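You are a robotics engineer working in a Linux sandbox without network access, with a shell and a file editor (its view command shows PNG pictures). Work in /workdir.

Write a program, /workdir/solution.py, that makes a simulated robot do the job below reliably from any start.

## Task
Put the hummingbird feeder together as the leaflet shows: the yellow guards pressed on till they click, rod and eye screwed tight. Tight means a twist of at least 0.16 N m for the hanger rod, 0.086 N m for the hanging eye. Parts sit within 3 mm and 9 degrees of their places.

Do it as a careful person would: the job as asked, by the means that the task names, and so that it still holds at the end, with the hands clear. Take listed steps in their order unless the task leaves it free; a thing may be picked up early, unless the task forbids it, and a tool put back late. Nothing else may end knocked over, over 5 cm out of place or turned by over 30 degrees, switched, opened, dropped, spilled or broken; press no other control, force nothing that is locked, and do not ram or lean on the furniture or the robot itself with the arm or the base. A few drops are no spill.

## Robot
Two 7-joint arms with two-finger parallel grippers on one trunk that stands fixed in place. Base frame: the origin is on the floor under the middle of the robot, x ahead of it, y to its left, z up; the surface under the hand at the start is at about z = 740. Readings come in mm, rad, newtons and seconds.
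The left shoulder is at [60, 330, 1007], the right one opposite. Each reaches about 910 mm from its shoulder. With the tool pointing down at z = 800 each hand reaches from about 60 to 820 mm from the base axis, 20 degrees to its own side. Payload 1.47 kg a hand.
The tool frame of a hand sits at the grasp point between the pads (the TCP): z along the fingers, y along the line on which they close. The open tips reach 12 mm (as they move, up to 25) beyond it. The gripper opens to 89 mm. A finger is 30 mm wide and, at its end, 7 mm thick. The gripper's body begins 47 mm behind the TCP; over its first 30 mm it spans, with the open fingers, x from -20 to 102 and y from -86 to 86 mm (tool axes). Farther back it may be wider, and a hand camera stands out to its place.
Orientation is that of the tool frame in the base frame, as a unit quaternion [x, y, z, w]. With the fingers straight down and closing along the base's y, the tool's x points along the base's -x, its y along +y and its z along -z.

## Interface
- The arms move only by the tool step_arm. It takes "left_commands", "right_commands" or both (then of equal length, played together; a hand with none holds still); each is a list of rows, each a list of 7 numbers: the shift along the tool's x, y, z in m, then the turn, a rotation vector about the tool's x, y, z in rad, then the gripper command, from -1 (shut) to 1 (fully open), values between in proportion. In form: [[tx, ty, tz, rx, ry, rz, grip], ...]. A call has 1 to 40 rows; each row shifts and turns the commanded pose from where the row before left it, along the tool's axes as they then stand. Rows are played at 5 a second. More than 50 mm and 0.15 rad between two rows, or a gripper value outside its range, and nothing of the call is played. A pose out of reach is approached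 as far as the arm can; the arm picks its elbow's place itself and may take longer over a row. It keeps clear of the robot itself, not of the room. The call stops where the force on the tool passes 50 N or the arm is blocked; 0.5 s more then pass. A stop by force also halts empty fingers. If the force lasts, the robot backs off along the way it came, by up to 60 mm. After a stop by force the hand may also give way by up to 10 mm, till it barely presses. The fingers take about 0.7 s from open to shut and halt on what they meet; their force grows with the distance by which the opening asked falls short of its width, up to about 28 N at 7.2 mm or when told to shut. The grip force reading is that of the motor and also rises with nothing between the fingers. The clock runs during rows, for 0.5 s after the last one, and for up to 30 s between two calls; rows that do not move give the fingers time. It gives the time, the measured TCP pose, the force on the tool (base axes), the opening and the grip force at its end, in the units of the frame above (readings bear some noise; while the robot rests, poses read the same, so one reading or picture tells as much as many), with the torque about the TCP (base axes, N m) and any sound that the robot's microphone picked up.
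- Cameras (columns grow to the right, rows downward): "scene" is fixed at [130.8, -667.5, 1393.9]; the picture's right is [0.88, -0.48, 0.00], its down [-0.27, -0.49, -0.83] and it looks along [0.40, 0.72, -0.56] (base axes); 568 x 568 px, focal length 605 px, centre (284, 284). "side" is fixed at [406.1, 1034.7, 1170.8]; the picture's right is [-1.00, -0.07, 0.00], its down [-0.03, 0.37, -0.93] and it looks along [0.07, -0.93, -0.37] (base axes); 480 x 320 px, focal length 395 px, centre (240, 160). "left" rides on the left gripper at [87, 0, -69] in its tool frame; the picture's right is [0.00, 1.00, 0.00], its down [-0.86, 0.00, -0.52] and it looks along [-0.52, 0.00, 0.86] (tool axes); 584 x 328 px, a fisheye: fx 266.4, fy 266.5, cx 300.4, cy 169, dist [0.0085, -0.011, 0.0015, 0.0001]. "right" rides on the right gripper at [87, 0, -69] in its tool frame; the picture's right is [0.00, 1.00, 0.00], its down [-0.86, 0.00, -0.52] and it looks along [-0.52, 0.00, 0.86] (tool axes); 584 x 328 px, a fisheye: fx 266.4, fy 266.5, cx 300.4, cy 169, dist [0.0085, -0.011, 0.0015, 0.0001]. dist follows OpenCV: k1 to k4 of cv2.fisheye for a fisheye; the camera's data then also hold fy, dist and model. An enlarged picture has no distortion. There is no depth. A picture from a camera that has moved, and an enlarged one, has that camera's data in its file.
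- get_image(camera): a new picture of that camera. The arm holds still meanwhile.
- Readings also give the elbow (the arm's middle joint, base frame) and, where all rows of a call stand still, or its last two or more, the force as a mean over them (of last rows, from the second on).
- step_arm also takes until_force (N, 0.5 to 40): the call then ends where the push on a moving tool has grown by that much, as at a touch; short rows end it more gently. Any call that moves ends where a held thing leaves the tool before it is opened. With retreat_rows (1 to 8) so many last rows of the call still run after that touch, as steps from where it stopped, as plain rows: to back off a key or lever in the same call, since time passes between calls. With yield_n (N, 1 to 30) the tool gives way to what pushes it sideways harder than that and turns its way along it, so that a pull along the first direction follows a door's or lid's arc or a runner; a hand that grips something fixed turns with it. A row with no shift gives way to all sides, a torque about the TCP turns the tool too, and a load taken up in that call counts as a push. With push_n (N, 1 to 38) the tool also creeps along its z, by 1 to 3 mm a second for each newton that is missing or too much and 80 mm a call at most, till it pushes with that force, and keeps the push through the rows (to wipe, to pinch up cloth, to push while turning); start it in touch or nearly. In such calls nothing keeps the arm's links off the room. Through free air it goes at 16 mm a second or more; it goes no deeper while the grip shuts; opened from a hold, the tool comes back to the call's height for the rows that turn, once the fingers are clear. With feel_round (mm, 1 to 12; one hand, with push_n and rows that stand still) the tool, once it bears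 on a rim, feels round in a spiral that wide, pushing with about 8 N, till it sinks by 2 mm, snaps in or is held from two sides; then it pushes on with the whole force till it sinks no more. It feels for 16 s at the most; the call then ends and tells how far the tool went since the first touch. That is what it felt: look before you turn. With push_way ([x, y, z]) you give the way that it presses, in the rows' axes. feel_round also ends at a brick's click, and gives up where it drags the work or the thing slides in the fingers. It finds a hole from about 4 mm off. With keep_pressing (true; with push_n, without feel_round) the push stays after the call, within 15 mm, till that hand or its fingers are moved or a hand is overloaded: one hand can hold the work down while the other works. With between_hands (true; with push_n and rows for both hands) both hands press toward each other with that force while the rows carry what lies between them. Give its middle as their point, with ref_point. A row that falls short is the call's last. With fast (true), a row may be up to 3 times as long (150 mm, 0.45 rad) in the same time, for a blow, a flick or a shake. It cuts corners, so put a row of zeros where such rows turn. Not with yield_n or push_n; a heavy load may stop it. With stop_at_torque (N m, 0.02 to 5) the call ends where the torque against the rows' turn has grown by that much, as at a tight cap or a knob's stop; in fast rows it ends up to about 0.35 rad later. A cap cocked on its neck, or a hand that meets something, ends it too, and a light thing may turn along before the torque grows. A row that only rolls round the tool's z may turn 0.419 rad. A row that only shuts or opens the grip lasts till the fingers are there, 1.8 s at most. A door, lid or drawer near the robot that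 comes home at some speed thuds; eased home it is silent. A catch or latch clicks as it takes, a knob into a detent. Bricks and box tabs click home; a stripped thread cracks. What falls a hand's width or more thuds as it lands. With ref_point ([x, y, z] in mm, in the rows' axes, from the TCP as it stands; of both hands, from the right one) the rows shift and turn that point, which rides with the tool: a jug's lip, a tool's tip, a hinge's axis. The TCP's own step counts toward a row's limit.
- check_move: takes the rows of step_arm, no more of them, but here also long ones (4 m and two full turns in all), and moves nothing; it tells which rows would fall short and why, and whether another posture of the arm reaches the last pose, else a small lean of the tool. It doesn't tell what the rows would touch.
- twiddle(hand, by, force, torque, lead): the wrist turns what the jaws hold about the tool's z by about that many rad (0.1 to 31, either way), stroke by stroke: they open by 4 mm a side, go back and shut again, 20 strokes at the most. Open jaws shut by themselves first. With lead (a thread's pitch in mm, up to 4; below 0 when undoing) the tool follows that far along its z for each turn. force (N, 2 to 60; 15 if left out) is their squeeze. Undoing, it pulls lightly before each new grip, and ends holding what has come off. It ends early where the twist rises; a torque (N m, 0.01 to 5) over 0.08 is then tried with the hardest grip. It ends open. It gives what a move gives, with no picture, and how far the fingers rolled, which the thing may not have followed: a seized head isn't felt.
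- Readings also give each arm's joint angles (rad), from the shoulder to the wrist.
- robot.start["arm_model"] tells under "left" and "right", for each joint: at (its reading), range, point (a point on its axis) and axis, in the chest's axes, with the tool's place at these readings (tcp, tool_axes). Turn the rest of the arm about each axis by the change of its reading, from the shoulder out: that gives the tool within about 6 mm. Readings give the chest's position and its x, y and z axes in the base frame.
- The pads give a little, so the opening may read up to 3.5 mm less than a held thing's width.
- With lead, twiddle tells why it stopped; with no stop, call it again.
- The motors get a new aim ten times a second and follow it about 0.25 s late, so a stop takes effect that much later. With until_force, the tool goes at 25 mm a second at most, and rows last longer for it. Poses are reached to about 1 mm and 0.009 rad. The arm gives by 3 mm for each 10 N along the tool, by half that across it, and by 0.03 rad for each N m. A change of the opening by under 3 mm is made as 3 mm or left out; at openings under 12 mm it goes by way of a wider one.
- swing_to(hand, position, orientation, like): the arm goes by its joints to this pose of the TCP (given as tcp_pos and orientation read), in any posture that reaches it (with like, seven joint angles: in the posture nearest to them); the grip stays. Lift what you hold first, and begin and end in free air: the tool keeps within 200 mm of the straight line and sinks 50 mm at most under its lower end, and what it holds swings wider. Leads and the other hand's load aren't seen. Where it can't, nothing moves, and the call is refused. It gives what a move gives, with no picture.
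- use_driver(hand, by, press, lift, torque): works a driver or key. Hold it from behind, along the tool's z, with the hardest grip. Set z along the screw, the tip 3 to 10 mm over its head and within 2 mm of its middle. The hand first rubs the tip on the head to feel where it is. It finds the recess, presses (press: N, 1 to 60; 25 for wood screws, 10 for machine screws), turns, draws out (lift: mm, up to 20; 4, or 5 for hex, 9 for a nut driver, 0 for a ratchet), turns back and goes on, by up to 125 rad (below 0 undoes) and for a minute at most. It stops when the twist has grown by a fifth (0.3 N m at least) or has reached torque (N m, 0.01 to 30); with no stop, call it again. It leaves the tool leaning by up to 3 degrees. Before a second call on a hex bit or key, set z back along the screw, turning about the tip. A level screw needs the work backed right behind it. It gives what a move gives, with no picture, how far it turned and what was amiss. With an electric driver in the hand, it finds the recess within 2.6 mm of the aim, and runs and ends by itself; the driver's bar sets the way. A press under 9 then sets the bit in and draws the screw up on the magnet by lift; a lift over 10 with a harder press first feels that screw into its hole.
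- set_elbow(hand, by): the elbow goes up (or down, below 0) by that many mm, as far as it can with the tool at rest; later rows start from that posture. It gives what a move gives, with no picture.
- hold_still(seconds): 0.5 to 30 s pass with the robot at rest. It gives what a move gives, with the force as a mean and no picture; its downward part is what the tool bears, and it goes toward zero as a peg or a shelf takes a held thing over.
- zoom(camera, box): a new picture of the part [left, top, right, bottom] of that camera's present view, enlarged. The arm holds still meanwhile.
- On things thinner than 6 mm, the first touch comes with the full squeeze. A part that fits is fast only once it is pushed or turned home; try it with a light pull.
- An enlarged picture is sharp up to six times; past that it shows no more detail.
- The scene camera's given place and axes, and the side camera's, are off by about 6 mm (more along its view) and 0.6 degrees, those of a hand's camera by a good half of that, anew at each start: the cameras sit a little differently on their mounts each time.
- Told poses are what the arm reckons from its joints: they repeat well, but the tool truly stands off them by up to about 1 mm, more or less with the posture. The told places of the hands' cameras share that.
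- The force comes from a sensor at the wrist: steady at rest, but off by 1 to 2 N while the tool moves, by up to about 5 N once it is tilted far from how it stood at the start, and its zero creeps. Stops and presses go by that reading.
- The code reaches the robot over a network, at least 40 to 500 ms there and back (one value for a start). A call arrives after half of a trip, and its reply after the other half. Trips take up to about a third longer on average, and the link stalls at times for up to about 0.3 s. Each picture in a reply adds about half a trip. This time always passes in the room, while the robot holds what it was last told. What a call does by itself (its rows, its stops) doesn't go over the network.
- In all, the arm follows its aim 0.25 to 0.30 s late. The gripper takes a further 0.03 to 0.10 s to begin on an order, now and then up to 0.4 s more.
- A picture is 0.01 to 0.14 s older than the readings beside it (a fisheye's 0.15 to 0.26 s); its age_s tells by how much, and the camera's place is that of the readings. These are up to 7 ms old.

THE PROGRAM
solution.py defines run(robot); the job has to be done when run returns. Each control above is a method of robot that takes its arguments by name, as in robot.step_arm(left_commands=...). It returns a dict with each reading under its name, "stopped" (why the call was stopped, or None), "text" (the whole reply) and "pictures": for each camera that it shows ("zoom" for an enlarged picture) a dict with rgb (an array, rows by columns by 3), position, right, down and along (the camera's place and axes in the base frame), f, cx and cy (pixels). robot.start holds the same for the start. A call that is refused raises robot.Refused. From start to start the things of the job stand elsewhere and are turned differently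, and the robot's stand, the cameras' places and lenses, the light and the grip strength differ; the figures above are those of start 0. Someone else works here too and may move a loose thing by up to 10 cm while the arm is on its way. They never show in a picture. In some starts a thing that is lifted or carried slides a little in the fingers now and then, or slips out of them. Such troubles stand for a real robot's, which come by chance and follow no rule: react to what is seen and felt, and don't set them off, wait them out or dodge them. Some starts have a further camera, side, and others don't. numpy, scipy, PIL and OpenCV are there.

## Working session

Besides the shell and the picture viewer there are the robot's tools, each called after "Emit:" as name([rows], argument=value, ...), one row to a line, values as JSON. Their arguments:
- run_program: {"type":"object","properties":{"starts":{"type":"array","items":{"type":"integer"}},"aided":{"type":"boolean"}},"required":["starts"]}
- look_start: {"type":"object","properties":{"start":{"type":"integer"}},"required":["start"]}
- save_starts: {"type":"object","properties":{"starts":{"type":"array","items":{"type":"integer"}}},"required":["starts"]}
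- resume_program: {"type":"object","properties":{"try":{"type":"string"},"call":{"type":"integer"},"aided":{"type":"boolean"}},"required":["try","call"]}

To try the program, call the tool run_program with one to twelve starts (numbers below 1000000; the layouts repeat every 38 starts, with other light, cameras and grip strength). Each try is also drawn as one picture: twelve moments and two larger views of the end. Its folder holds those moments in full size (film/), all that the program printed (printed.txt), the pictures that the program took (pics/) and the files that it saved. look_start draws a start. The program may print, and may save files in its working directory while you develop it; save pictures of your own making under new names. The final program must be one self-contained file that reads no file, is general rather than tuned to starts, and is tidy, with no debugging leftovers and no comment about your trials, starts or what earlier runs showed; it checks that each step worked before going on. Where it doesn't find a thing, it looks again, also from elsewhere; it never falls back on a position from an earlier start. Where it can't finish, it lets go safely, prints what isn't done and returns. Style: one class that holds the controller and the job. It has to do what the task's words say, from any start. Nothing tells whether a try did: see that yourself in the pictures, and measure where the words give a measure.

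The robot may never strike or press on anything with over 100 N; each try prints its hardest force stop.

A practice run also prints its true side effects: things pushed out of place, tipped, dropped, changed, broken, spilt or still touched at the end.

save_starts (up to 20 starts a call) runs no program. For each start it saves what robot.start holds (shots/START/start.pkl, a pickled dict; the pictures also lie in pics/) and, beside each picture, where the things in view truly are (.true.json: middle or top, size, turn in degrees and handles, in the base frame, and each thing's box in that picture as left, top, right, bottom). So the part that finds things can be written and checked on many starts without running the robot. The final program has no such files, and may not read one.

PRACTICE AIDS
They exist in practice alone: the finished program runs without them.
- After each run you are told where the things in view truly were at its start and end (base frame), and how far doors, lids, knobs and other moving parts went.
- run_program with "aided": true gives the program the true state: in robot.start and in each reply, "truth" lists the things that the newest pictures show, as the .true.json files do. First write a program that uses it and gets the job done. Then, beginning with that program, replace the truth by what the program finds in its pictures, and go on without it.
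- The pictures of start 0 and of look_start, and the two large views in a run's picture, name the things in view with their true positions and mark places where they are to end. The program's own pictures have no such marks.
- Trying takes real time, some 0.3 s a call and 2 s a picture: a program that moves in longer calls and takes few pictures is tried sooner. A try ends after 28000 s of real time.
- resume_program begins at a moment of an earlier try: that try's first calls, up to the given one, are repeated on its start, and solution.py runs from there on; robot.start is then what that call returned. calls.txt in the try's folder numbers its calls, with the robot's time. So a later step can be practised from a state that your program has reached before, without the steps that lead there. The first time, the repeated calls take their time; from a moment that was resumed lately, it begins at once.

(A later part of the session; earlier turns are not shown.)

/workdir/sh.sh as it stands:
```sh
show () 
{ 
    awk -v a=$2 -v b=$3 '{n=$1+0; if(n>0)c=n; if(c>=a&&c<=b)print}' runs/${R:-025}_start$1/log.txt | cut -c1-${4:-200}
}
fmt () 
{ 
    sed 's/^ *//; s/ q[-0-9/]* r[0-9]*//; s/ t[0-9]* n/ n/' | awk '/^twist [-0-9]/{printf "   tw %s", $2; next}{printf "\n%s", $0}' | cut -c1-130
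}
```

Emit:
run_program(starts=[214,217,220,221,223,225,201,204,208,202,213,222], aided=true)

```text
start 214: the program ran to its end; ended at 1310 s after 865 calls; force stops 0; side effects: none; picture: runs/028_start214/film.png
truly, at the start (base frame, mm): feeder basin middle [601.0, -112.0, 780.0], turned -90.0 degrees; feeder cover middle [640.0, 143.0, 758.0], turned -174.0 degrees; port flower middle [566.0, -239.0, 751.0], turned -27.0 degrees; feeder perch middle [434.0, 290.0, 753.0], turned 90.0 degrees; port flower middle [519.0, -526.0, 751.0], turned 109.0 degrees; feeder perch middle [365.0, 227.0, 753.0], turned 26.0 degrees; port flower middle [431.0, -165.0, 751.0], turned 0.0 degrees; feeder perch middle [466.0, 214.0, 753.0], turned 152.0 degrees; port flower middle [721.0, -404.0, 751.0], turned 51.0 degrees; feeder perch middle [401.0, 10.0, 753.0], turned 33.0 degrees; ant moat middle [660.0, -252.0, 758.0], turned 108.0 degrees; bee guard middle [619.0, -425.0, 753.0], turned 47.0 degrees; bee guard middle [404.0, -271.0, 753.0], turned 14.0 degrees; bee guard middle [675.0, -444.0, 753.0], turned 179.0 degrees; bee guard middle [590.0, -510.0, 753.0], turned -86.0 degrees; hanger rod middle [475.0, -402.0, 810.0], turned 0.0 degrees
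truly, at the end (base frame, mm): feeder basin middle [565.0, -11.0, 780.0], turned -95.0 degrees; feeder cover middle [565.0, -11.0, 794.0], turned 115.0 degrees; port flower middle [607.0, 9.0, 791.0], turned -6.0 degrees; feeder perch middle [603.0, -93.0, 794.0], turned -65.0 degrees; port flower middle [523.0, -30.0, 791.0], turned 175.0 degrees; feeder perch middle [482.0, -48.0, 794.0], turned -157.0 degrees; port flower middle [546.0, 31.0, 791.0], turned -65.0 degrees; feeder perch middle [648.0, 27.0, 794.0], turned 24.0 degrees; port flower middle [585.0, -53.0, 791.0], turned -65.0 degrees; feeder perch middle [528.0, 72.0, 794.0], turned 113.0 degrees; ant moat middle [565.0, -11.0, 909.0], turned 132.0 degrees; bee guard middle [585.0, -53.0, 804.0], turned 11.0 degrees; bee guard middle [522.0, -30.0, 804.0], turned 9.0 degrees; bee guard middle [608.0, 9.0, 804.0], turned -156.0 degrees; bee guard middle [545.0, 32.0, 804.0], turned -121.0 degrees; hanger rod middle [565.0, -11.0, 867.0], turned 113.0 degrees
[391] Setback: the perch sits badly in the fingers.
[462] Setback: the perch sits badly in the fingers.
[861] The feeder is put together.

start 217: the program ran to its end; ended at 866 s after 628 calls; force stops 0; side effects: none; picture: runs/028_start217/film.png
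truly, at the start (base frame, mm): feeder basin middle [629.0, 44.0, 780.0], turned 14.0 degrees; feeder cover middle [658.0, 266.0, 758.0], turned 2.0 degrees; port flower middle [530.0, -281.0, 751.0], turned 75.0 degrees; feeder perch middle [544.0, 502.0, 753.0], turned 123.0 degrees; port flower middle [454.0, -251.0, 751.0], turned -36.0 degrees; feeder perch middle [439.0, 107.0, 753.0], turned -19.0 degrees; port flower middle [636.0, -319.0, 751.0], turned 3.0 degrees; feeder perch middle [599.0, 433.0, 753.0], turned 74.0 degrees; port flower middle [638.0, -239.0, 751.0], turned -48.0 degrees; feeder perch middle [488.0, 431.0, 753.0], turned 21.0 degrees; ant moat middle [768.0, -312.0, 758.0], turned 90.0 degrees; bee guard middle [437.0, 14.0, 753.0], turned -128.0 degrees; bee guard middle [507.0, 169.0, 753.0], turned 134.0 degrees; bee guard middle [781.0, 70.0, 753.0], turned 113.0 degrees; bee guard middle [773.0, -133.0, 753.0], turned 57.0 degrees; hanger rod middle [522.0, -213.0, 810.0], turned 0.0 degrees
truly, at the end (base frame, mm): feeder basin middle [532.0, -30.0, 780.0], turned 57.0 degrees; feeder cover middle [531.0, -30.0, 794.0], turned -46.0 degrees; port flower middle [565.0, -63.0, 791.0], turned 133.0 degrees; feeder perch middle [544.0, 502.0, 753.0], turned 123.0 degrees; port flower middle [566.0, 3.0, 791.0], turned 133.0 degrees; feeder perch middle [439.0, 107.0, 753.0], turned -19.0 degrees; port flower middle [498.0, -62.0, 791.0], turned 133.0 degrees; feeder perch middle [599.0, 433.0, 753.0], turned 74.0 degrees; port flower middle [499.0, 4.0, 791.0], turned -46.0 degrees; feeder perch middle [488.0, 431.0, 753.0], turned 21.0 degrees; ant moat middle [768.0, -312.0, 758.0], turned 90.0 degrees; bee guard middle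 [429.0, -80.0, 753.0], turned -130.0 degrees; bee guard middle [499.0, 4.0, 804.0], turned 118.0 degrees; bee guard middle [565.0, 3.0, 804.0], turned -176.0 degrees; bee guard middle [498.0, -62.0, 804.0], turned 109.0 degrees; hanger rod middle [522.0, -213.0, 810.0], turned 0.0 degrees
[128] Setback: the cover slipped out of the fingers.
[356] Setback: the guard sits badly in the fingers.
[383] Setback: the guard sits badly in the fingers.
[446] Setback: the guard sits badly in the fingers.
[470] Setback: the guard sits badly in the fingers.
[496] Setback: the guard sits badly in the fingers.
[519] Setback: the guard sits badly in the fingers.
[547] Setback: the guard sits badly in the fingers.
[571] Setback: the guard sits badly in the fingers.
[595] Setback: the guard sits badly in the fingers.
[621] Setback: the guard sits badly in the fingers.
[621] Not done: guard 4, perch 1, perch 2, perch 3, perch 4, the rod, the moat, the eye, the last check.

start 220: the program ran to its end; ended at 1337 s after 899 calls; force stops 0; side effects: none; picture: runs/028_start220/film.png
truly, at the start (base frame, mm): feeder basin middle [655.0, -70.0, 780.0], turned -90.0 degrees; feeder cover middle [596.0, 184.0, 758.0], turned 99.0 degrees; port flower middle [480.0, -148.0, 751.0], turned 152.0 degrees; feeder perch middle [465.0, 341.0, 753.0], turned 164.0 degrees; port flower middle [500.0, -34.0, 751.0], turned -52.0 degrees; feeder perch middle [423.0, 227.0, 753.0], turned 160.0 degrees; port flower middle [613.0, -473.0, 751.0], turned 38.0 degrees; feeder perch middle [421.0, 81.0, 753.0], turned 121.0 degrees; port flower middle [624.0, -392.0, 751.0], turned 46.0 degrees; feeder perch middle [427.0, -41.0, 753.0], turned 49.0 degrees; ant moat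 middle [560.0, -250.0, 758.0], turned 127.0 degrees; bee guard middle [758.0, -199.0, 753.0], turned 11.0 degrees; bee guard middle [582.0, -336.0, 753.0], turned -71.0 degrees; bee guard middle [785.0, -62.0, 753.0], turned -113.0 degrees; bee guard middle [414.0, -283.0, 753.0], turned -76.0 degrees; hanger rod middle [530.0, -360.0, 810.0], turned 0.0 degrees
truly, at the end (base frame, mm): feeder basin middle [553.0, 2.0, 780.0], turned -132.0 degrees; feeder cover middle [554.0, 3.0, 794.0], turned 25.0 degrees; port flower middle [534.0, 45.0, 791.0], turned 55.0 degrees; feeder perch middle [472.0, -36.0, 794.0], turned -155.0 degrees; port flower middle [596.0, 23.0, 791.0], turned -65.0 degrees; feeder perch middle [636.0, 42.0, 794.0], turned 22.0 degrees; port flower middle [512.0, -17.0, 791.0], turned 56.0 degrees; feeder perch middle [515.0, 86.0, 794.0], turned 115.0 degrees; port flower middle [574.0, -39.0, 791.0], turned -5.0 degrees; feeder perch middle [592.0, -80.0, 794.0], turned -66.0 degrees; ant moat middle [553.0, 2.0, 909.0], turned 154.0 degrees; bee guard middle [596.0, 23.0, 804.0], turned 9.0 degrees; bee guard middle [574.0, -39.0, 804.0], turned -137.0 degrees; bee guard middle [511.0, -17.0, 804.0], turned -132.0 degrees; bee guard middle [534.0, 46.0, 804.0], turned -141.0 degrees; hanger rod middle [553.0, 2.0, 866.0], turned 96.0 degrees
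[134] Setback: the basin slipped out of the fingers.
[329] Setback: the fingers did not close on the guard.
[519] Setback: the perch slipped out of the fingers.
[894] The feeder is put together.

start 221: the program ran to its end; ended at 1265 s after 845 calls; force stops 0; side effects: none; picture: runs/028_start221/film.png
truly, at the start (base frame, mm): feeder basin middle [554.0, -92.0, 780.0], turned -90.0 degrees; feeder cover middle [576.0, 255.0, 758.0], turned -118.0 degrees; port flower middle [601.0, -273.0, 751.0], turned -110.0 degrees; feeder perch middle [326.0, 160.0, 753.0], turned -161.0 degrees; port flower middle [384.0, -389.0, 751.0], turned 87.0 degrees; feeder perch middle [406.0, 206.0, 753.0], turned -30.0 degrees; port flower middle [456.0, -460.0, 751.0], turned -160.0 degrees; feeder perch middle [333.0, 92.0, 753.0], turned 102.0 degrees; port flower middle [635.0, -369.0, 751.0], turned -94.0 degrees; feeder perch middle [447.0, 87.0, 753.0], turned -109.0 degrees; ant moat middle [395.0, -98.0, 758.0], turned -25.0 degrees; bee guard middle [489.0, -268.0, 753.0], turned 122.0 degrees; bee guard middle [708.0, -286.0, 753.0], turned -65.0 degrees; bee guard middle [317.0, -299.0, 753.0], turned -162.0 degrees; bee guard middle [359.0, -284.0, 753.0], turned -81.0 degrees; hanger rod middle [428.0, -382.0, 810.0], turned 0.0 degrees
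truly, at the end (base frame, mm): feeder basin middle [598.0, 4.0, 780.0], turned -140.0 degrees; feeder cover middle [598.0, 4.0, 794.0], turned 172.0 degrees; port flower middle [605.0, 50.0, 791.0], turned -158.0 degrees; feeder perch middle [508.0, 17.0, 794.0], turned 172.0 degrees; port flower middle [591.0, -42.0, 791.0], turned 22.0 degrees; feeder perch middle [585.0, -86.0, 794.0], turned -99.0 degrees; port flower middle [552.0, 11.0, 791.0], turned -98.0 degrees; feeder perch middle [611.0, 94.0, 794.0], turned 82.0 degrees; port flower middle [644.0, -3.0, 791.0], turned -98.0 degrees; feeder perch middle [688.0, -9.0, 794.0], turned -8.0 degrees; ant moat middle [598.0, 4.0, 909.0], turned -44.0 degrees; bee guard middle [552.0, 11.0, 804.0], turned 83.0 degrees; bee guard middle [645.0, -3.0, 804.0], turned 137.0 degrees; bee guard middle [605.0, 51.0, 804.0], turned 100.0 degrees; bee guard middle [591.0, -42.0, 804.0], turned 179.0 degrees; hanger rod middle [598.0, 4.0, 866.0], turned 70.0 degrees
[840] The feeder is put together.

start 223: the program ran to its end; ended at 744 s after 506 calls; force stops 0; side effects: none; picture: runs/028_start223/film.png
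truly, at the start (base frame, mm): feeder basin middle [688.0, -28.0, 780.0], turned 82.0 degrees; feeder cover middle [676.0, 229.0, 758.0], turned 113.0 degrees; port flower middle [691.0, -530.0, 751.0], turned 149.0 degrees; feeder perch middle [494.0, 307.0, 753.0], turned 76.0 degrees; port flower middle [632.0, -362.0, 751.0], turned -18.0 degrees; feeder perch middle [461.0, 157.0, 753.0], turned -146.0 degrees; port flower middle [610.0, -234.0, 751.0], turned 21.0 degrees; feeder perch middle [483.0, 36.0, 753.0], turned -160.0 degrees; port flower middle [641.0, -474.0, 751.0], turned -176.0 degrees; feeder perch middle [437.0, -141.0, 753.0], turned -75.0 degrees; ant moat middle [426.0, -260.0, 758.0], turned -170.0 degrees; bee guard middle [556.0, -324.0, 753.0], turned -6.0 degrees; bee guard middle [486.0, -235.0, 753.0], turned 173.0 degrees; bee guard middle [530.0, -360.0, 753.0], turned 133.0 degrees; bee guard middle [769.0, -301.0, 753.0], turned -53.0 degrees; hanger rod middle [533.0, -402.0, 810.0], turned 0.0 degrees
truly, at the end (base frame, mm): feeder basin middle [546.0, 1.0, 780.0], turned 86.0 degrees; feeder cover middle [546.0, 1.0, 794.0], turned 45.0 degrees; port flower middle [512.0, -32.0, 791.0], turned -165.0 degrees; feeder perch middle [494.0, 307.0, 753.0], turned 76.0 degrees; port flower middle [579.0, 34.0, 791.0], turned 15.0 degrees; feeder perch middle [461.0, 157.0, 753.0], turned -146.0 degrees; port flower middle [513.0, 34.0, 791.0], turned 15.0 degrees; feeder perch middle [465.0, 229.0, 753.0], turned 121.0 degrees; port flower middle [579.0, -33.0, 791.0], turned -165.0 degrees; feeder perch middle [437.0, -141.0, 753.0], turned -75.0 degrees; ant moat middle [426.0, -260.0, 758.0], turned -170.0 degrees;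 bee guard middle [579.0, 34.0, 804.0], turned -21.0 degrees; bee guard middle [512.0, -32.0, 804.0], turned -172.0 degrees; bee guard middle [530.0, -360.0, 753.0], turned 133.0 degrees; bee guard middle [579.0, -33.0, 804.0], turned 112.0 degrees; hanger rod middle [533.0, -401.0, 810.0], turned -3.0 degrees
[363] Setback: the fingers met something on the way to the guard.
[384] Setback: the fingers met something on the way to the guard.
[403] Setback: the fingers met something on the way to the guard.
[423] Setback: the fingers met something on the way to the guard.
[445] Setback: the fingers met something on the way to the guard.
[465] Setback: the fingers met something on the way to the guard.
[485] Setback: the fingers met something on the way to the guard.
[503] Setback: the fingers met something on the way to the guard.
[503] Not done: guard 4, perch 1, perch 2, perch 3, perch 4, the rod, the moat, the eye, the last check.

start 225: the program ran to its end; ended at 1401 s after 856 calls; force stops 0; side effects: none; picture: runs/028_start225/film.png
truly, at the start (base frame, mm): feeder basin middle [533.0, -10.0, 780.0], turned 80.0 degrees; feeder cover middle [618.0, 234.0, 758.0], turned -48.0 degrees; port flower middle [407.0, -225.0, 751.0], turned -19.0 degrees; feeder perch middle [364.0, 377.0, 753.0], turned 76.0 degrees; port flower middle [749.0, -114.0, 751.0], turned -62.0 degrees; feeder perch middle [472.0, 430.0, 752.0], turned 129.0 degrees; port flower middle [568.0, -141.0, 751.0], turned 34.0 degrees; feeder perch middle [373.0, 204.0, 753.0], turned 156.0 degrees; port flower middle [757.0, -233.0, 751.0], turned -39.0 degrees; feeder perch middle [732.0, -40.0, 753.0], turned -18.0 degrees; ant moat middle [569.0, -298.0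, 758.0], turned -171.0 degrees; bee guard middle [399.0, -151.0, 753.0], turned -105.0 degrees; bee guard middle [678.0, 47.0, 753.0], turned -126.0 degrees; bee guard middle [529.0, -229.0, 753.0], turned -1.0 degrees; bee guard middle [602.0, -452.0, 753.0], turned -86.0 degrees; hanger rod middle [480.0, -310.0, 810.0], turned 0.0 degrees
truly, at the end (base frame, mm): feeder basin middle [570.0, 15.0, 780.0], turned -11.0 degrees; feeder cover middle [570.0, 15.0, 794.0], turned -136.0 degrees; port flower middle [536.0, -17.0, 791.0], turned -136.0 degrees; feeder perch middle [633.0, -50.0, 794.0], turned -46.0 degrees; port flower middle [603.0, 48.0, 791.0], turned 44.0 degrees; feeder perch middle [507.0, 81.0, 794.0], turned 134.0 degrees; port flower middle [602.0, -18.0, 791.0], turned 44.0 degrees; feeder perch middle [635.0, 79.0, 794.0], turned 44.0 degrees; port flower middle [538.0, 49.0, 791.0], turned 40.0 degrees; feeder perch middle [504.0, -48.0, 794.0], turned -136.0 degrees; ant moat middle [570.0, 15.0, 909.0], turned -159.0 degrees; bee guard middle [537.0, 49.0, 804.0], turned 179.0 degrees; bee guard middle [604.0, 48.0, 804.0], turned 158.0 degrees; bee guard middle [536.0, -17.0, 804.0], turned -138.0 degrees; bee guard middle [602.0, -18.0, 804.0], turned -131.0 degrees; hanger rod middle [570.0, 15.0, 867.0], turned 51.0 degrees
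[227] Setback: the fingers did not close on the guard.
[852] The feeder is put together.

start 201: the program ran to its end; ended at 1391 s after 879 calls; force stops 0; side effects: none; picture: runs/028_start201/film.png
truly, at the start (base frame, mm): feeder basin middle [760.0, -75.0, 780.0], turned 77.0 degrees; feeder cover middle [676.0, 298.0, 758.0], turned 4.0 degrees; port flower middle [699.0, -226.0, 751.0], turned 80.0 degrees; feeder perch middle [525.0, 316.0, 753.0], turned 123.0 degrees; port flower middle [647.0, -464.0, 751.0], turned -119.0 degrees; feeder perch middle [604.0, -60.0, 753.0], turned -57.0 degrees; port flower middle [523.0, -163.0, 751.0], turned 111.0 degrees; feeder perch middle [462.0, -44.0, 753.0], turned -177.0 degrees; port flower middle [848.0, -229.0, 751.0], turned -139.0 degrees; feeder perch middle [506.0, 244.0, 753.0], turned 9.0 degrees; ant moat middle [736.0, -358.0, 758.0], turned -71.0 degrees; bee guard middle [540.0, -18.0, 753.0], turned -107.0 degrees; bee guard middle [457.0, -208.0, 753.0], turned 34.0 degrees; bee guard middle [732.0, -500.0, 753.0], turned -176.0 degrees; bee guard middle [542.0, -331.0, 753.0], turned 78.0 degrees; hanger rod middle [580.0, -360.0, 810.0], turned 0.0 degrees
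truly, at the end (base frame, mm): feeder basin middle [545.0, -34.0, 780.0], turned 119.0 degrees; feeder cover middle [545.0, -33.0, 794.0], turned -66.0 degrees; port flower middle [587.0, -14.0, 791.0], turned 174.0 degrees; feeder perch middle [508.0, 50.0, 794.0], turned 114.0 degrees; port flower middle [502.0, -52.0, 791.0], turned -66.0 degrees; feeder perch middle [582.0, -116.0, 794.0], turned -66.0 degrees; port flower middle [526.0, 9.0, 791.0], turned -5.0 degrees; feeder perch middle [462.0, -70.0, 794.0], turned -156.0 degrees; port flower middle [564.0, -76.0, 791.0], turned -126.0 degrees; feeder perch middle [628.0, 3.0, 794.0], turned 23.0 degrees; ant moat middle [545.0, -34.0, 909.0], turned -45.0 degrees; bee guard middle [564.0, -76.0, 804.0], turned 164.0 degrees; bee guard middle [502.0, -53.0, 804.0], turned 28.0 degrees; bee guard middle [526.0, 10.0, 804.0], turned 149.0 degrees; bee guard middle [588.0, -14.0, 804.0], turned -18.0 degrees; hanger rod middle [545.0, -34.0, 866.0], turned 99.0 degrees
[251] Setback: the fingers did not close on the flower.
[874] The feeder is put together.

start 204: the program ran to its end; ended at 1413 s after 869 calls; force stops 0; side effects: none; picture: runs/028_start204/film.png
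truly, at the start (base frame, mm): feeder basin middle [660.0, -53.0, 780.0], turned 28.0 degrees; feeder cover middle [639.0, 220.0, 758.0], turned 134.0 degrees; port flower middle [425.0, -439.0, 751.0], turned -96.0 degrees; feeder perch middle [367.0, 164.0, 753.0], turned 16.0 degrees; port flower middle [745.0, -248.0, 751.0], turned -21.0 degrees; feeder perch middle [363.0, 244.0, 753.0], turned -63.0 degrees; port flower middle [516.0, -432.0, 751.0], turned 34.0 degrees; feeder perch middle [456.0, 46.0, 753.0], turned 90.0 degrees; port flower middle [722.0, -365.0, 751.0], turned 14.0 degrees; feeder perch middle [544.0, -237.0, 753.0], turned -26.0 degrees; ant moat middle [456.0, -124.0, 758.0], turned 67.0 degrees; bee guard middle [365.0, -43.0, 753.0], turned 142.0 degrees; bee guard middle [611.0, -439.0, 753.0], turned 60.0 degrees; bee guard middle [608.0, -478.0, 753.0], turned -113.0 degrees; bee guard middle [582.0, -292.0, 753.0], turned -33.0 degrees; hanger rod middle [480.0, -360.0, 810.0], turned 0.0 degrees
truly, at the end (base frame, mm): feeder basin middle [549.0, 13.0, 780.0], turned 32.0 degrees; feeder cover middle [548.0, 13.0, 794.0], turned 134.0 degrees; port flower middle [515.0, -19.0, 791.0], turned 14.0 degrees; feeder perch middle [614.0, 76.0, 794.0], turned 43.0 degrees; port flower middle [516.0, 46.0, 791.0], turned -166.0 degrees; feeder perch middle [483.0, -50.0, 794.0], turned -137.0 degrees; port flower middle [581.0, -20.0, 791.0], turned 75.0 degrees; feeder perch middle [486.0, 79.0, 794.0], turned 133.0 degrees; port flower middle [582.0, 45.0, 791.0], turned 133.0 degrees; feeder perch middle [611.0, -52.0, 794.0], turned -47.0 degrees; ant moat middle [548.0, 13.0, 909.0], turned 43.0 degrees; bee guard middle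 [515.0, -20.0, 804.0], turned 127.0 degrees; bee guard middle [582.0, 46.0, 804.0], turned -165.0 degrees; bee guard middle [516.0, 47.0, 804.0], turned -129.0 degrees; bee guard middle [581.0, -21.0, 804.0], turned -19.0 degrees; hanger rod middle [549.0, 13.0, 867.0], turned 124.0 degrees
[688] Setback: the eye slipped out of the fingers.
[865] The feeder is put together.

start 208: the program ran to its end; ended at 1348 s after 845 calls; force stops 0; side effects: none; picture: runs/028_start208/film.png
truly, at the start (base frame, mm): feeder basin middle [555.0, -20.0, 780.0], turned -90.0 degrees; feeder cover middle [575.0, 221.0, 758.0], turned -152.0 degrees; port flower middle [533.0, -397.0, 751.0], turned 33.0 degrees; feeder perch middle [478.0, 406.0, 753.0], turned 39.0 degrees; port flower middle [659.0, -376.0, 751.0], turned 30.0 degrees; feeder perch middle [365.0, 395.0, 753.0], turned 134.0 degrees; port flower middle [599.0, -349.0, 751.0], turned 71.0 degrees; feeder perch middle [422.0, -10.0, 753.0], turned 31.0 degrees; port flower middle [689.0, -243.0, 751.0], turned 116.0 degrees; feeder perch middle [682.0, -67.0, 753.0], turned 140.0 degrees; ant moat middle [378.0, -94.0, 758.0], turned -116.0 degrees; bee guard middle [403.0, -200.0, 753.0], turned 165.0 degrees; bee guard middle [498.0, -197.0, 753.0], turned 177.0 degrees; bee guard middle [443.0, -354.0, 753.0], turned 138.0 degrees; bee guard middle [352.0, -229.0, 753.0], turned -116.0 degrees; hanger rod middle [430.0, -310.0, 810.0], turned 0.0 degrees
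truly, at the end (base frame, mm): feeder basin middle [553.0, -11.0, 780.0], turned -172.0 degrees; feeder cover middle [553.0, -11.0, 794.0], turned 138.0 degrees; port flower middle [518.0, 21.0, 791.0], turned -11.0 degrees; feeder perch middle [485.0, 50.0, 794.0], turned 138.0 degrees; port flower middle [522.0, -45.0, 791.0], turned -12.0 degrees; feeder perch middle [614.0, 57.0, 794.0], turned 48.0 degrees; port flower middle [588.0, -41.0, 791.0], turned 48.0 degrees; feeder perch middle [621.0, -71.0, 794.0], turned -42.0 degrees; port flower middle [584.0, 24.0, 791.0], turned -132.0 degrees; feeder perch middle [492.0, -78.0, 794.0], turned -132.0 degrees; ant moat middle [553.0, -11.0, 909.0], turned -129.0 degrees; bee guard middle [522.0, -46.0, 804.0], turned 33.0 degrees; bee guard middle [518.0, 21.0, 804.0], turned 105.0 degrees; bee guard middle [584.0, 24.0, 804.0], turned 66.0 degrees; bee guard middle [588.0, -42.0, 804.0], turned 173.0 degrees; hanger rod middle [553.0, -11.0, 866.0], turned 47.0 degrees
[841] The feeder is put together.

start 202: the program ran to its end; ended at 1413 s after 916 calls; force stops 0; side effects: none; picture: runs/028_start202/film.png
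truly, at the start (base frame, mm): feeder basin middle [597.0, -32.0, 780.0], turned -90.0 degrees; feeder cover middle [540.0, 228.0, 758.0], turned -3.0 degrees; port flower middle [722.0, 9.0, 751.0], turned -97.0 degrees; feeder perch middle [386.0, 326.0, 753.0], turned 50.0 degrees; port flower middle [520.0, -169.0, 751.0], turned -77.0 degrees; feeder perch middle [437.0, -73.0, 753.0], turned -29.0 degrees; port flower middle [719.0, -222.0, 751.0], turned -104.0 degrees; feeder perch middle [355.0, -11.0, 753.0], turned 24.0 degrees; port flower middle [541.0, -392.0, 751.0], turned -97.0 degrees; feeder perch middle [472.0, -2.0, 753.0], turned 114.0 degrees; ant moat middle [408.0, -209.0, 758.0], turned -112.0 degrees; bee guard middle [667.0, -301.0, 753.0], turned -158.0 degrees; bee guard middle [735.0, -402.0, 753.0], turned -125.0 degrees; bee guard middle [675.0, -150.0, 753.0], turned -72.0 degrees; bee guard middle [414.0, -294.0, 753.0], turned -160.0 degrees; hanger rod middle [472.0, -322.0, 810.0], turned 0.0 degrees
truly, at the end (base frame, mm): feeder basin middle [555.0, 8.0, 780.0], turned -168.0 degrees; feeder cover middle [556.0, 9.0, 794.0], turned -170.0 degrees; port flower middle [548.0, 55.0, 791.0], turned -140.0 degrees; feeder perch middle [466.0, -6.0, 794.0], turned -171.0 degrees; port flower middle [601.0, 17.0, 791.0], turned -141.0 degrees; feeder perch middle [571.0, -81.0, 794.0], turned -82.0 degrees; port flower middle [563.0, -37.0, 791.0], turned -81.0 degrees; feeder perch middle [645.0, 24.0, 794.0], turned 9.0 degrees; port flower middle [510.0, 1.0, 791.0], turned -81.0 degrees; feeder perch middle [540.0, 99.0, 794.0], turned 101.0 degrees; ant moat middle [555.0, 8.0, 909.0], turned -114.0 degrees; bee guard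 middle [548.0, 55.0, 804.0], turned 91.0 degrees; bee guard middle [602.0, 17.0, 804.0], turned -24.0 degrees; bee guard middle [509.0, 1.0, 804.0], turned -92.0 degrees; bee guard middle [563.0, -37.0, 804.0], turned 29.0 degrees; hanger rod middle [555.0, 8.0, 866.0], turned 89.0 degrees
[109] Setback: the fingers did not close on the perch.
[151] Setback: the cover slipped out of the fingers.
[912] The feeder is put together.

start 213: the program ran to its end; ended at 1832 s after 1238 calls; force stops 0; side effects: none; picture: runs/028_start213/film.png
truly, at the start (base frame, mm): feeder basin middle [705.0, 30.0, 780.0], turned -90.0 degrees; feeder cover middle [735.0, 342.0, 758.0], turned -7.0 degrees; port flower middle [853.0, -291.0, 751.0], turned -109.0 degrees; feeder perch middle [547.0, 479.0, 752.0], turned 10.0 degrees; port flower middle [760.0, -419.0, 749.0], turned 95.0 degrees; feeder perch middle [637.0, 175.0, 753.0], turned -106.0 degrees; port flower middle [667.0, -347.0, 751.0], turned 100.0 degrees; feeder perch middle [476.0, 98.0, 753.0], turned 4.0 degrees; port flower middle [844.0, 6.0, 751.0], turned 108.0 degrees; feeder perch middle [467.0, 37.0, 753.0], turned 88.0 degrees; ant moat middle [639.0, -262.0, 758.0], turned -72.0 degrees; bee guard middle [577.0, -367.0, 753.0], turned -118.0 degrees; bee guard middle [748.0, -355.0, 753.0], turned 177.0 degrees; bee guard middle [550.0, 20.0, 753.0], turned 94.0 degrees; bee guard middle [535.0, -77.0, 753.0], turned -175.0 degrees; hanger rod middle [580.0, -260.0, 810.0], turned 0.0 degrees
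truly, at the end (base frame, mm): feeder basin middle [553.0, 11.0, 780.0], turned 115.0 degrees; feeder cover middle [553.0, 11.0, 794.0], turned 177.0 degrees; port flower middle [551.0, -36.0, 791.0], turned 180.0 degrees; feeder perch middle [558.0, 102.0, 794.0], turned 82.0 degrees; port flower middle [556.0, 58.0, 791.0], turned -9.0 degrees; feeder perch middle [644.0, 6.0, 794.0], turned -9.0 degrees; port flower middle [507.0, 13.0, 791.0], turned -62.0 degrees; feeder perch middle [548.0, -80.0, 794.0], turned -96.0 degrees; port flower middle [600.0, 9.0, 791.0], turned -1.0 degrees; feeder perch middle [462.0, 17.0, 794.0], turned 171.0 degrees; ant moat middle [639.0, -262.0, 758.0], turned -72.0 degrees; bee guard middle [551.0, -36.0, 804.0], turned 146.0 degrees; bee guard middle [506.0, 13.0, 804.0], turned 23.0 degrees; bee guard middle [600.0, 9.0, 804.0], turned -42.0 degrees; bee guard middle [555.0, 58.0, 804.0], turned 3.0 degrees; hanger rod middle [553.0, 11.0, 871.0], turned -126.0 degrees
[560] Setback: the fingers did not close on the perch.
[701] Setback: the rod is not on its thread.
[783] Setback: no loose rod is to be seen.
[854] Setback: no loose rod is to be seen.
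[927] Setback: no loose rod is to be seen.
[1004] Setback: no loose rod is to be seen.
[1073] Setback: no loose rod is to be seen.
[1146] Setback: no loose rod is to be seen.
[1235] Setback: no loose rod is to be seen.
[1235] Not done: the rod, the moat, the eye, the last check.

start 222: the program ran to its end; ended at 1488 s after 902 calls; force stops 0; side effects: none; picture: runs/028_start222/film.png
truly, at the start (base frame, mm): feeder basin middle [735.0, 47.0, 780.0], turned -177.0 degrees; feeder cover middle [709.0, 308.0, 758.0], turned 6.0 degrees; port flower middle [587.0, -163.0, 751.0], turned -67.0 degrees; feeder perch middle [504.0, 472.0, 753.0], turned -26.0 degrees; port flower middle [851.0, -322.0, 751.0], turned -64.0 degrees; feeder perch middle [510.0, 320.0, 753.0], turned -151.0 degrees; port flower middle [544.0, -25.0, 751.0], turned -87.0 degrees; feeder perch middle [539.0, 148.0, 753.0], turned 177.0 degrees; port flower middle [636.0, -377.0, 751.0], turned -148.0 degrees; feeder perch middle [462.0, 211.0, 753.0], turned 91.0 degrees; ant moat middle [721.0, -394.0, 758.0], turned 156.0 degrees; bee guard middle [549.0, 73.0, 753.0], turned -156.0 degrees; bee guard middle [648.0, -230.0, 753.0], turned -16.0 degrees; bee guard middle [456.0, -47.0, 753.0], turned -179.0 degrees; bee guard middle [720.0, -301.0, 753.0], turned -99.0 degrees; hanger rod middle [572.0, -251.0, 810.0], turned 0.0 degrees
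truly, at the end (base frame, mm): feeder basin middle [523.0, -51.0, 780.0], turned 114.0 degrees; feeder cover middle [523.0, -50.0, 794.0], turned -60.0 degrees; port flower middle [500.0, -10.0, 791.0], turned -61.0 degrees; feeder perch middle [568.0, -129.0, 794.0], turned -59.0 degrees; port flower middle [546.0, -91.0, 791.0], turned -61.0 degrees; feeder perch middle [444.0, -95.0, 794.0], turned -150.0 degrees; port flower middle [563.0, -27.0, 791.0], turned -70.0 degrees; feeder perch middle [478.0, 29.0, 794.0], turned 119.0 degrees; port flower middle [483.0, -73.0, 791.0], turned -114.0 degrees; feeder perch middle [602.0, -6.0, 794.0], turned 29.0 degrees; ant moat middle [523.0, -51.0, 909.0], turned 154.0 degrees; bee guard middle [482.0, -74.0, 804.0], turned 143.0 degrees; bee guard middle [546.0, -91.0, 804.0], turned -77.0 degrees; bee guard middle [499.0, -9.0, 804.0], turned 79.0 degrees; bee guard middle [564.0, -27.0, 804.0], turned -39.0 degrees; hanger rod middle [523.0, -51.0, 866.0], turned 106.0 degrees
[290] Setback: the guard sits badly in the fingers.
[318] Setback: the guard sits badly in the fingers.
[898] The feeder is put together.
```

```bash
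cd /workdir
. ./sh.sh; R=028; grep -n "fit load\|Setback\|> pick\|==== step" runs/028_start217/log.txt | awk -F: '$1>380' | cut -d: -f2- | cut -c1-215 | head -70
```

```text
 > pick plan(left guard cost 3.3 yaw -15 pitch 0 h0 -> [564.   3.  77.] yaw 29 pitch -0)
  321 fit load [541.09 179.62   7.36] d [0.08 0.17 0.  ] yaw 0.0 (+0.0) lean 0.0 share 0.98 guard [541.0, 180.0] y140.0 t0 z[ 0. 15.]
  324 fit load [550.34  -4.57  84.16] d [-0.05  0.03  0.  ] yaw 44.0 (+0.0) lean 0.3 share 0.90 guard [550.0, -5.0] y-176.0 t1 z[77. 91.] | flower [565.0, 3.0] y134.0 t0 z[40. 50.]
 ==== step 15 add ('guard', 3) call 345 cpu 68 real 1097
 > pick plan(right guard cost 3.8 yaw 30 pitch 0 h0 -> [497. -62.  77.] yaw 44 pitch -0)
  356 fit load [429.   -82.36   7.36] d [-0.31  0.71 -0.  ] yaw -0.0 (-0.0) lean 0.0 share 0.12 guard [429.0, -82.0] y-131.0 t0 z[ 0. 15.]
 PRINT Setback: the guard sits badly in the fingers. 
 > pick plan(right guard cost 4.3 yaw 30 pitch 0 h0 -> [493. -66.  77.] yaw 44 pitch 0)
  383 fit load [430.28 -82.99   7.36] d [ 0.53 -0.15  0.  ] yaw 0.0 (+0.0) lean 0.0 share 0.28 guard [429.0, -82.0] y-131.0 t0 z[ 0. 15.]
 PRINT Setback: the guard sits badly in the fingers. 
  > pick plan(right guard cost 8.7 yaw -15 pitch 15 h0 -> [ 597. -275.   31.] yaw 51 pitch 15)
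 > pick plan(right guard cost 2.9 yaw 60 pitch 0 h0 -> [498. -62.  77.] yaw 44 pitch 0)
  418 fit load [ 601.97 -270.83    7.36] d [ 0.59  0.21 -0.  ] yaw 0.0 (-0.0) lean 0.0 share 0.98 guard [601.0, -270.0] y123.0 t0 z[ 0. 15.]
  421 fit load [486.12 -72.5   81.56] d [ 0.04 -0.02  0.  ] yaw -16.0 (-0.0) lean 0.0 share 0.95 guard [485.0, -72.0] y109.0 t0 z[74. 89.] | flower [498.0, -62.0] y133.0 t0 z[40. 50.]
 ==== step 16 add ('guard', 4) call 438 cpu 81 real 1373
 > pick plan(right guard cost 4.0 yaw 30 pitch 0 h0 -> [564. -65.  77.] yaw -46 pitch -0)
  446 fit load [429.13 -80.68   7.36] d [-0.65  1.52  0.  ] yaw -0.0 (-0.0) lean 0.0 share 0.16 guard [430.0, -82.0] y-131.0 t0 z[ 0. 15.]
 PRINT Setback: the guard sits badly in the fingers. 
 > pick plan(right guard cost 4.0 yaw 30 pitch 0 h0 -> [564. -63.  77.] yaw -46 pitch -0)
  470 fit load [432.31 -87.33   7.36] d [ 1.84 -4.33  0.  ] yaw 0.0 (+0.0) lean 0.0 share 0.11 guard [430.0, -83.0] y-131.0 t0 z[ 0. 15.]
 PRINT Setback: the guard sits badly in the fingers. 
 > pick plan(right guard cost 4.3 yaw 30 pitch 0 h0 -> [564. -63.  77.] yaw -46 pitch -0)
  496 fit load [432.52 -86.97   7.36] d [ 2.29 -4.59  0.  ] yaw 0.0 (-0.0) lean 0.0 share 0.13 guard [430.0, -82.0] y-131.0 t0 z[ 0. 15.]
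 PRINT Setback: the guard sits badly in the fingers. 
 > pick plan(right guard cost 4.2 yaw 30 pitch 0 h0 -> [564. -64.  77.] yaw -46 pitch -0)
  519 fit load [432.05 -86.36   7.36] d [ 1.79 -4.91 -0.  ] yaw -0.0 (+0.0) lean 0.0 share 0.12 guard [430.0, -81.0] y-130.0 t0 z[ 0. 15.]
 PRINT Setback: the guard sits badly in the fingers. 
 > pick plan(right guard cost 4.9 yaw 30 pitch -0 h0 -> [564. -64.  77.] yaw -46 pitch -0)
  547 fit load [431.56 -86.13   7.36] d [ 1.54 -5.04 -0.  ] yaw -0.0 (-0.0) lean 0.0 share 0.08 guard [430.0, -81.0] y-130.0 t0 z[ 0. 15.]
 PRINT Setback: the guard sits badly in the fingers. 
 > pick plan(right guard cost 5.1 yaw 30 pitch -0 h0 -> [564. -64.  77.] yaw -46 pitch -0)
  571 fit load [428.28 -78.98   7.36] d [-1.18  1.25  0.  ] yaw 0.0 (+0.0) lean 0.0 share 0.11 guard [429.0, -80.0] y-130.0 t0 z[ 0. 15.]
 PRINT Setback: the guard sits badly in the fingers. 
 > pick plan(right guard cost 4.2 yaw 30 pitch 0 h0 -> [561. -60.  77.] yaw -46 pitch -0)
  595 fit load [429.22 -79.84   7.36] d [ 0.45  0.   -0.  ] yaw 0.0 (-0.0) lean 0.0 share 0.23 guard [429.0, -80.0] y-130.0 t0 z[ 0. 15.]
 PRINT Setback: the guard sits badly in the fingers. 
 > pick plan(right guard cost 4.5 yaw 15 pitch 0 h0 -> [559. -60.  77.] yaw -31 pitch -0)
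  621 fit load [429.37 -81.27   7.36] d [ 0.31 -0.41 -0.  ] yaw 0.0 (-0.0) lean 0.0 share 0.23 guard [429.0, -81.0] y-130.0 t0 z[ 0. 15.]
 PRINT Setback: the guard sits badly in the fingers. 
```

```bash
cd /workdir; . ./sh.sh; export R=028; show 223 350 386 210
```

```text
  350 L t484 n3  [577.2  34.   91.4] e [-0.6  0.4 -1.2] y-30 q2/34/14 r1142 F [-0.7 -0.3  0.3] Mz 0.0 w 0.0 
  351 L t485 n2  [577.3  34.1  91.6] e [-0.5  0.5 -1. ] y-30 q2/34/14 r1144 F [-0.7 -0.4  0.4] Mz 0.01 w 0.0 
  352 L t486 n4  [577.7  33.5  90.4] e [-0.1 -0.1  0.8] y-30 q2/34/15 r1151 F [-0.6 -0.2  2.8] Mz 0.0 w 0.0 
  353 L t488 n4  [577.9  33.3  90.2] e [ 0.1 -0.4  3.6] y-30 q2/34/15 r1162 F [-1.2  1.2  6.8] Mz 0.0 w 0.0 
  354 L t489 n4  [578.1  33.3  90.1] e [ 0.4 -0.7  6.5] y-30 q2/34/15 r1172 F [-2.6  1.5 11.2] Mz 0.0 w 0.0 
  355 L t491 n4  [578.5  32.9  90. ] e [ 1.1 -1.4  9.4] y-30 q2/34/15 r1182 F [-3.6  1.5 15.4] Mz 0.0 w 0.0 
  356 L t492 n4  [578.5  33.3  88.8] e [ 1.7 -1.4 11.2] y-30 q2/34/15 r1192 F [-4.   2.8 18.7] Mz -0.01 w 0.0 heard: snap
  357 L t494 n7  [577.3  33.7 119.6] e [-0.5  0.1  0. ] y-30 q2/35/13 r1200 F [-0.3 -0.8  0.1] Mz -0.01 w 0.0 
 ==== step 16 add ('guard', 4) call 357 cpu 59 real 1200
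 > pick plan(right guard cost 12.6 yaw 90 pitch 0 h0 -> [521.  24.  77.] yaw -45 pitch 0)
  358 L t497 n12  [380.8 441.6 249.6] e [ 0.8  1.6 -0.4] y0 q-33/12/-25 r1206 F [-0.4 -0.5  0.2] Mz 0.0 w 0.0 
  359 R t501 n17  [ 530.  -347.    97.2] e [-0.  -0.4 -0.5] y90 q54/-58/-108 r1211 F [-0.1 -0.4 -0.2] Mz 0.0 w 28.8 
  > scan right
  361 fit guard [ 529.27 -360.13    0.11] d [-0.76  0.43  0.  ] yaw 0.0 (+0.0) lean 0.0 share 0.98 guard [530.0, -360.0] y133.0 t0 z[ 0. 14.]
  361 fit guard [ 529.28 -360.13    0.11] d [ 0. -0.  0.] yaw 0.0 (+0.0) lean 0.0 share 0.98 guard [530.0, -360.0] y133.0 t0 z[ 0. 14.]
  361 fit guard [ 529.17 -358.63   14.11] d [-0.1   1.49 -0.  ] yaw 0.0 (+0.0) lean 180.0 share 0.72 guard [530.0, -360.0] y133.0 t0 z[ 0. 14.]
  362 R t503 n5  [ 530.1 -347.2   46.6] e [ 0.8 -1.1  1.5] y90 q49/-51/-114 r1217 F [-0.4 -0.6  5.7] Mz -0.03 w 28.8 
  363 R t504 n4 {'until_force': 5.0} [ 530.  -346.8   46.4] e [ 0.7 -0.7 18.7] y90 q49/-51/-113 r1220 F [-0.6 -0.3  1. ] Mz -0.01 w 28.8 stopped in row 3 (right hand): the force on the tool changed by as much a
 PRINT Setback: the fingers met something on the way to the guard. 
 > recover
  > let_go
   364 R t506 n1  [ 529.  -347.1   46.9] e [-0.3 -1.   0.5] y90 q49/-51/-113 r1223 F [-0.  -0.4  1.2] Mz -0.01 w 40.7 
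   365 R t507 n4  [ 528.4 -346.8   86.1] e [-0.9 -0.7 -0.3] y90 q53/-56/-109 r1226 F [-0.3 -0.3  0.1] Mz 0.0 w 41.2 
  > look_at_feeder left 110
   366 R t511 n15  [ 380.1 -439.1  251. ] e [0.1 0.9 1. ] y0 q29/-39/2 r1231 F [ 0.  -0.3  0.2] Mz 0.0 w 40.7 
   367 L t514 n12  [433.7  61.7 230.3] e [-1.7  0.4 -0.9] y0 q-25/64/23 r1236 F [-0.9  1.2 -0.3] Mz -0.14 w 0.0 
   368 L t515 n3  [433.7  61.8 230.5] e [-1.7  0.5 -0.7] y0 q-25/64/23 r1237 F [-0.8  1.6 -0.3] Mz -0.14 w 0.0 
   369 L t517 n4  [436.1  61.3 231.6] e [0.7 0.  0.4] y0 q-25/64/24 r1239 F [-1.1  1.6 -0.2] Mz -0.13 w 0.0 
   370 fit feeder [545.53   0.42  -0.  ] d [ 0.99 -0.02  0.  ] yaw 44.9 (-0.0) lean 0.0 share 0.61 basin [546.0, 1.0] y86.0 t0 z[ 0. 68.] | cover [546.0, 1.0] y45.0 t0 z[36. 60.]
  > survey
   371 L t522 n1  [435.9  62.  231.5] e [0.5 0.7 0.3] y0 q-26/64/24 r1250 F [-1.1  1.7 -0.3] Mz -0.13 w 88.8 
   372 L t524 n8  [521.2 231.4 231.9] e [0.3 0.6 0.7] y0 q-31/46/-1 r1253 F [-1.   2.  -0.3] Mz -0.14 w 88.8 
   > scan left
   374 R t526 n1  [ 380.4 -439.1  250.8] e [0.4 0.9 0.8] y0 q29/-39/2 r1255 F [-0.2 -0.3  0.2] Mz 0.0 w 88.8 
   375 L t528 n7  [379.  439.8 251.3] e [-1.  -0.2  1.3] y0 q-38/16/-26 r1257 F [-0.6 -0.6  0.3] Mz -0.01 w 88.8 
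   376 R t530 n9  [ 521.6 -228.7  231.2] e [-0.1  0.7 -0.9] y0 q34/-20/37 r1259 F [0.6 0.  0.2] Mz 0.04 w 88.8 
   > scan right
    378 identify ['guard'] True -> guard [ 530.17 -360.57    0.11] yaw 0 lean 0 q 0.84 guard [530.0, -360.0] y133.0 t0 z[ 0. 14.]
 > pick plan(right guard cost 13.6 yaw 90 pitch 0 h0 -> [522.  24.  77.] yaw -45 pitch -0)
  379 R t532 n1  [ 521.6 -228.6  231.3] e [-0.1  0.8 -0.8] y0 q34/-20/37 r1263 F [ 0.2 -0.4  0.1] Mz 0.04 w 28.8 
  380 R t536 n18  [ 530.1 -346.1   97.9] e [-0.1  0.5  0.2] y90 q41/-44/-101 r1268 F [-0.2 -0.4  0.1] Mz 0.0 w 28.8 
  > scan right
  382 fit guard [ 529.28 -360.13    0.11] d [-0.9   0.44  0.  ] yaw 0.0 (-0.0) lean 0.0 share 0.98 guard [530.0, -360.0] y133.0 t0 z[ 0. 14.]
  382 fit guard [ 529.28 -360.13    0.11] d [-0. -0.  0.] yaw -0.0 (-0.0) lean 0.0 share 0.98 guard [530.0, -360.0] y133.0 t0 z[ 0. 14.]
  382 fit guard [ 529.19 -358.6    14.11] d [-0.09  1.53 -0.  ] yaw 0.0 (+0.0) lean 180.0 share 0.77 guard [530.0, -360.0] y133.0 t0 z[ 0. 14.]
  383 R t538 n5  [ 530.7 -347.    46.6] e [ 1.4 -0.9  1.5] y90 q37/-39/-106 r1273 F [-0.4 -0.3  3.9] Mz -0.01 w 28.8 
  384 R t539 n4 {'until_force': 5.0} [ 530.  -346.6   46.5] e [ 0.7 -0.5 18.8] y90 q37/-39/-106 r1275 F [-0.3 -0.2  1.2] Mz -0.01 w 28.8 stopped in row 3 (right hand): the force on the tool changed by as much a
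 PRINT Setback: the fingers met something on the way to the guard. 
 > recover
  > let_go
   385 R t540 n1  [ 529.1 -346.7   46.9] e [-0.2 -0.6  0.4] y90 q37/-39/-106 r1277 F [-0.3 -0.3  1.2] Mz 0.0 w 40.7 
   386 R t542 n4  [ 528.4 -346.6   86.7] e [-0.9 -0.5  0.2] y90 q39/-42/-102 r1279 F [-0.1 -0.3  0.6] Mz -0.01 w 40.7 
  > look_at_feeder left 110
```

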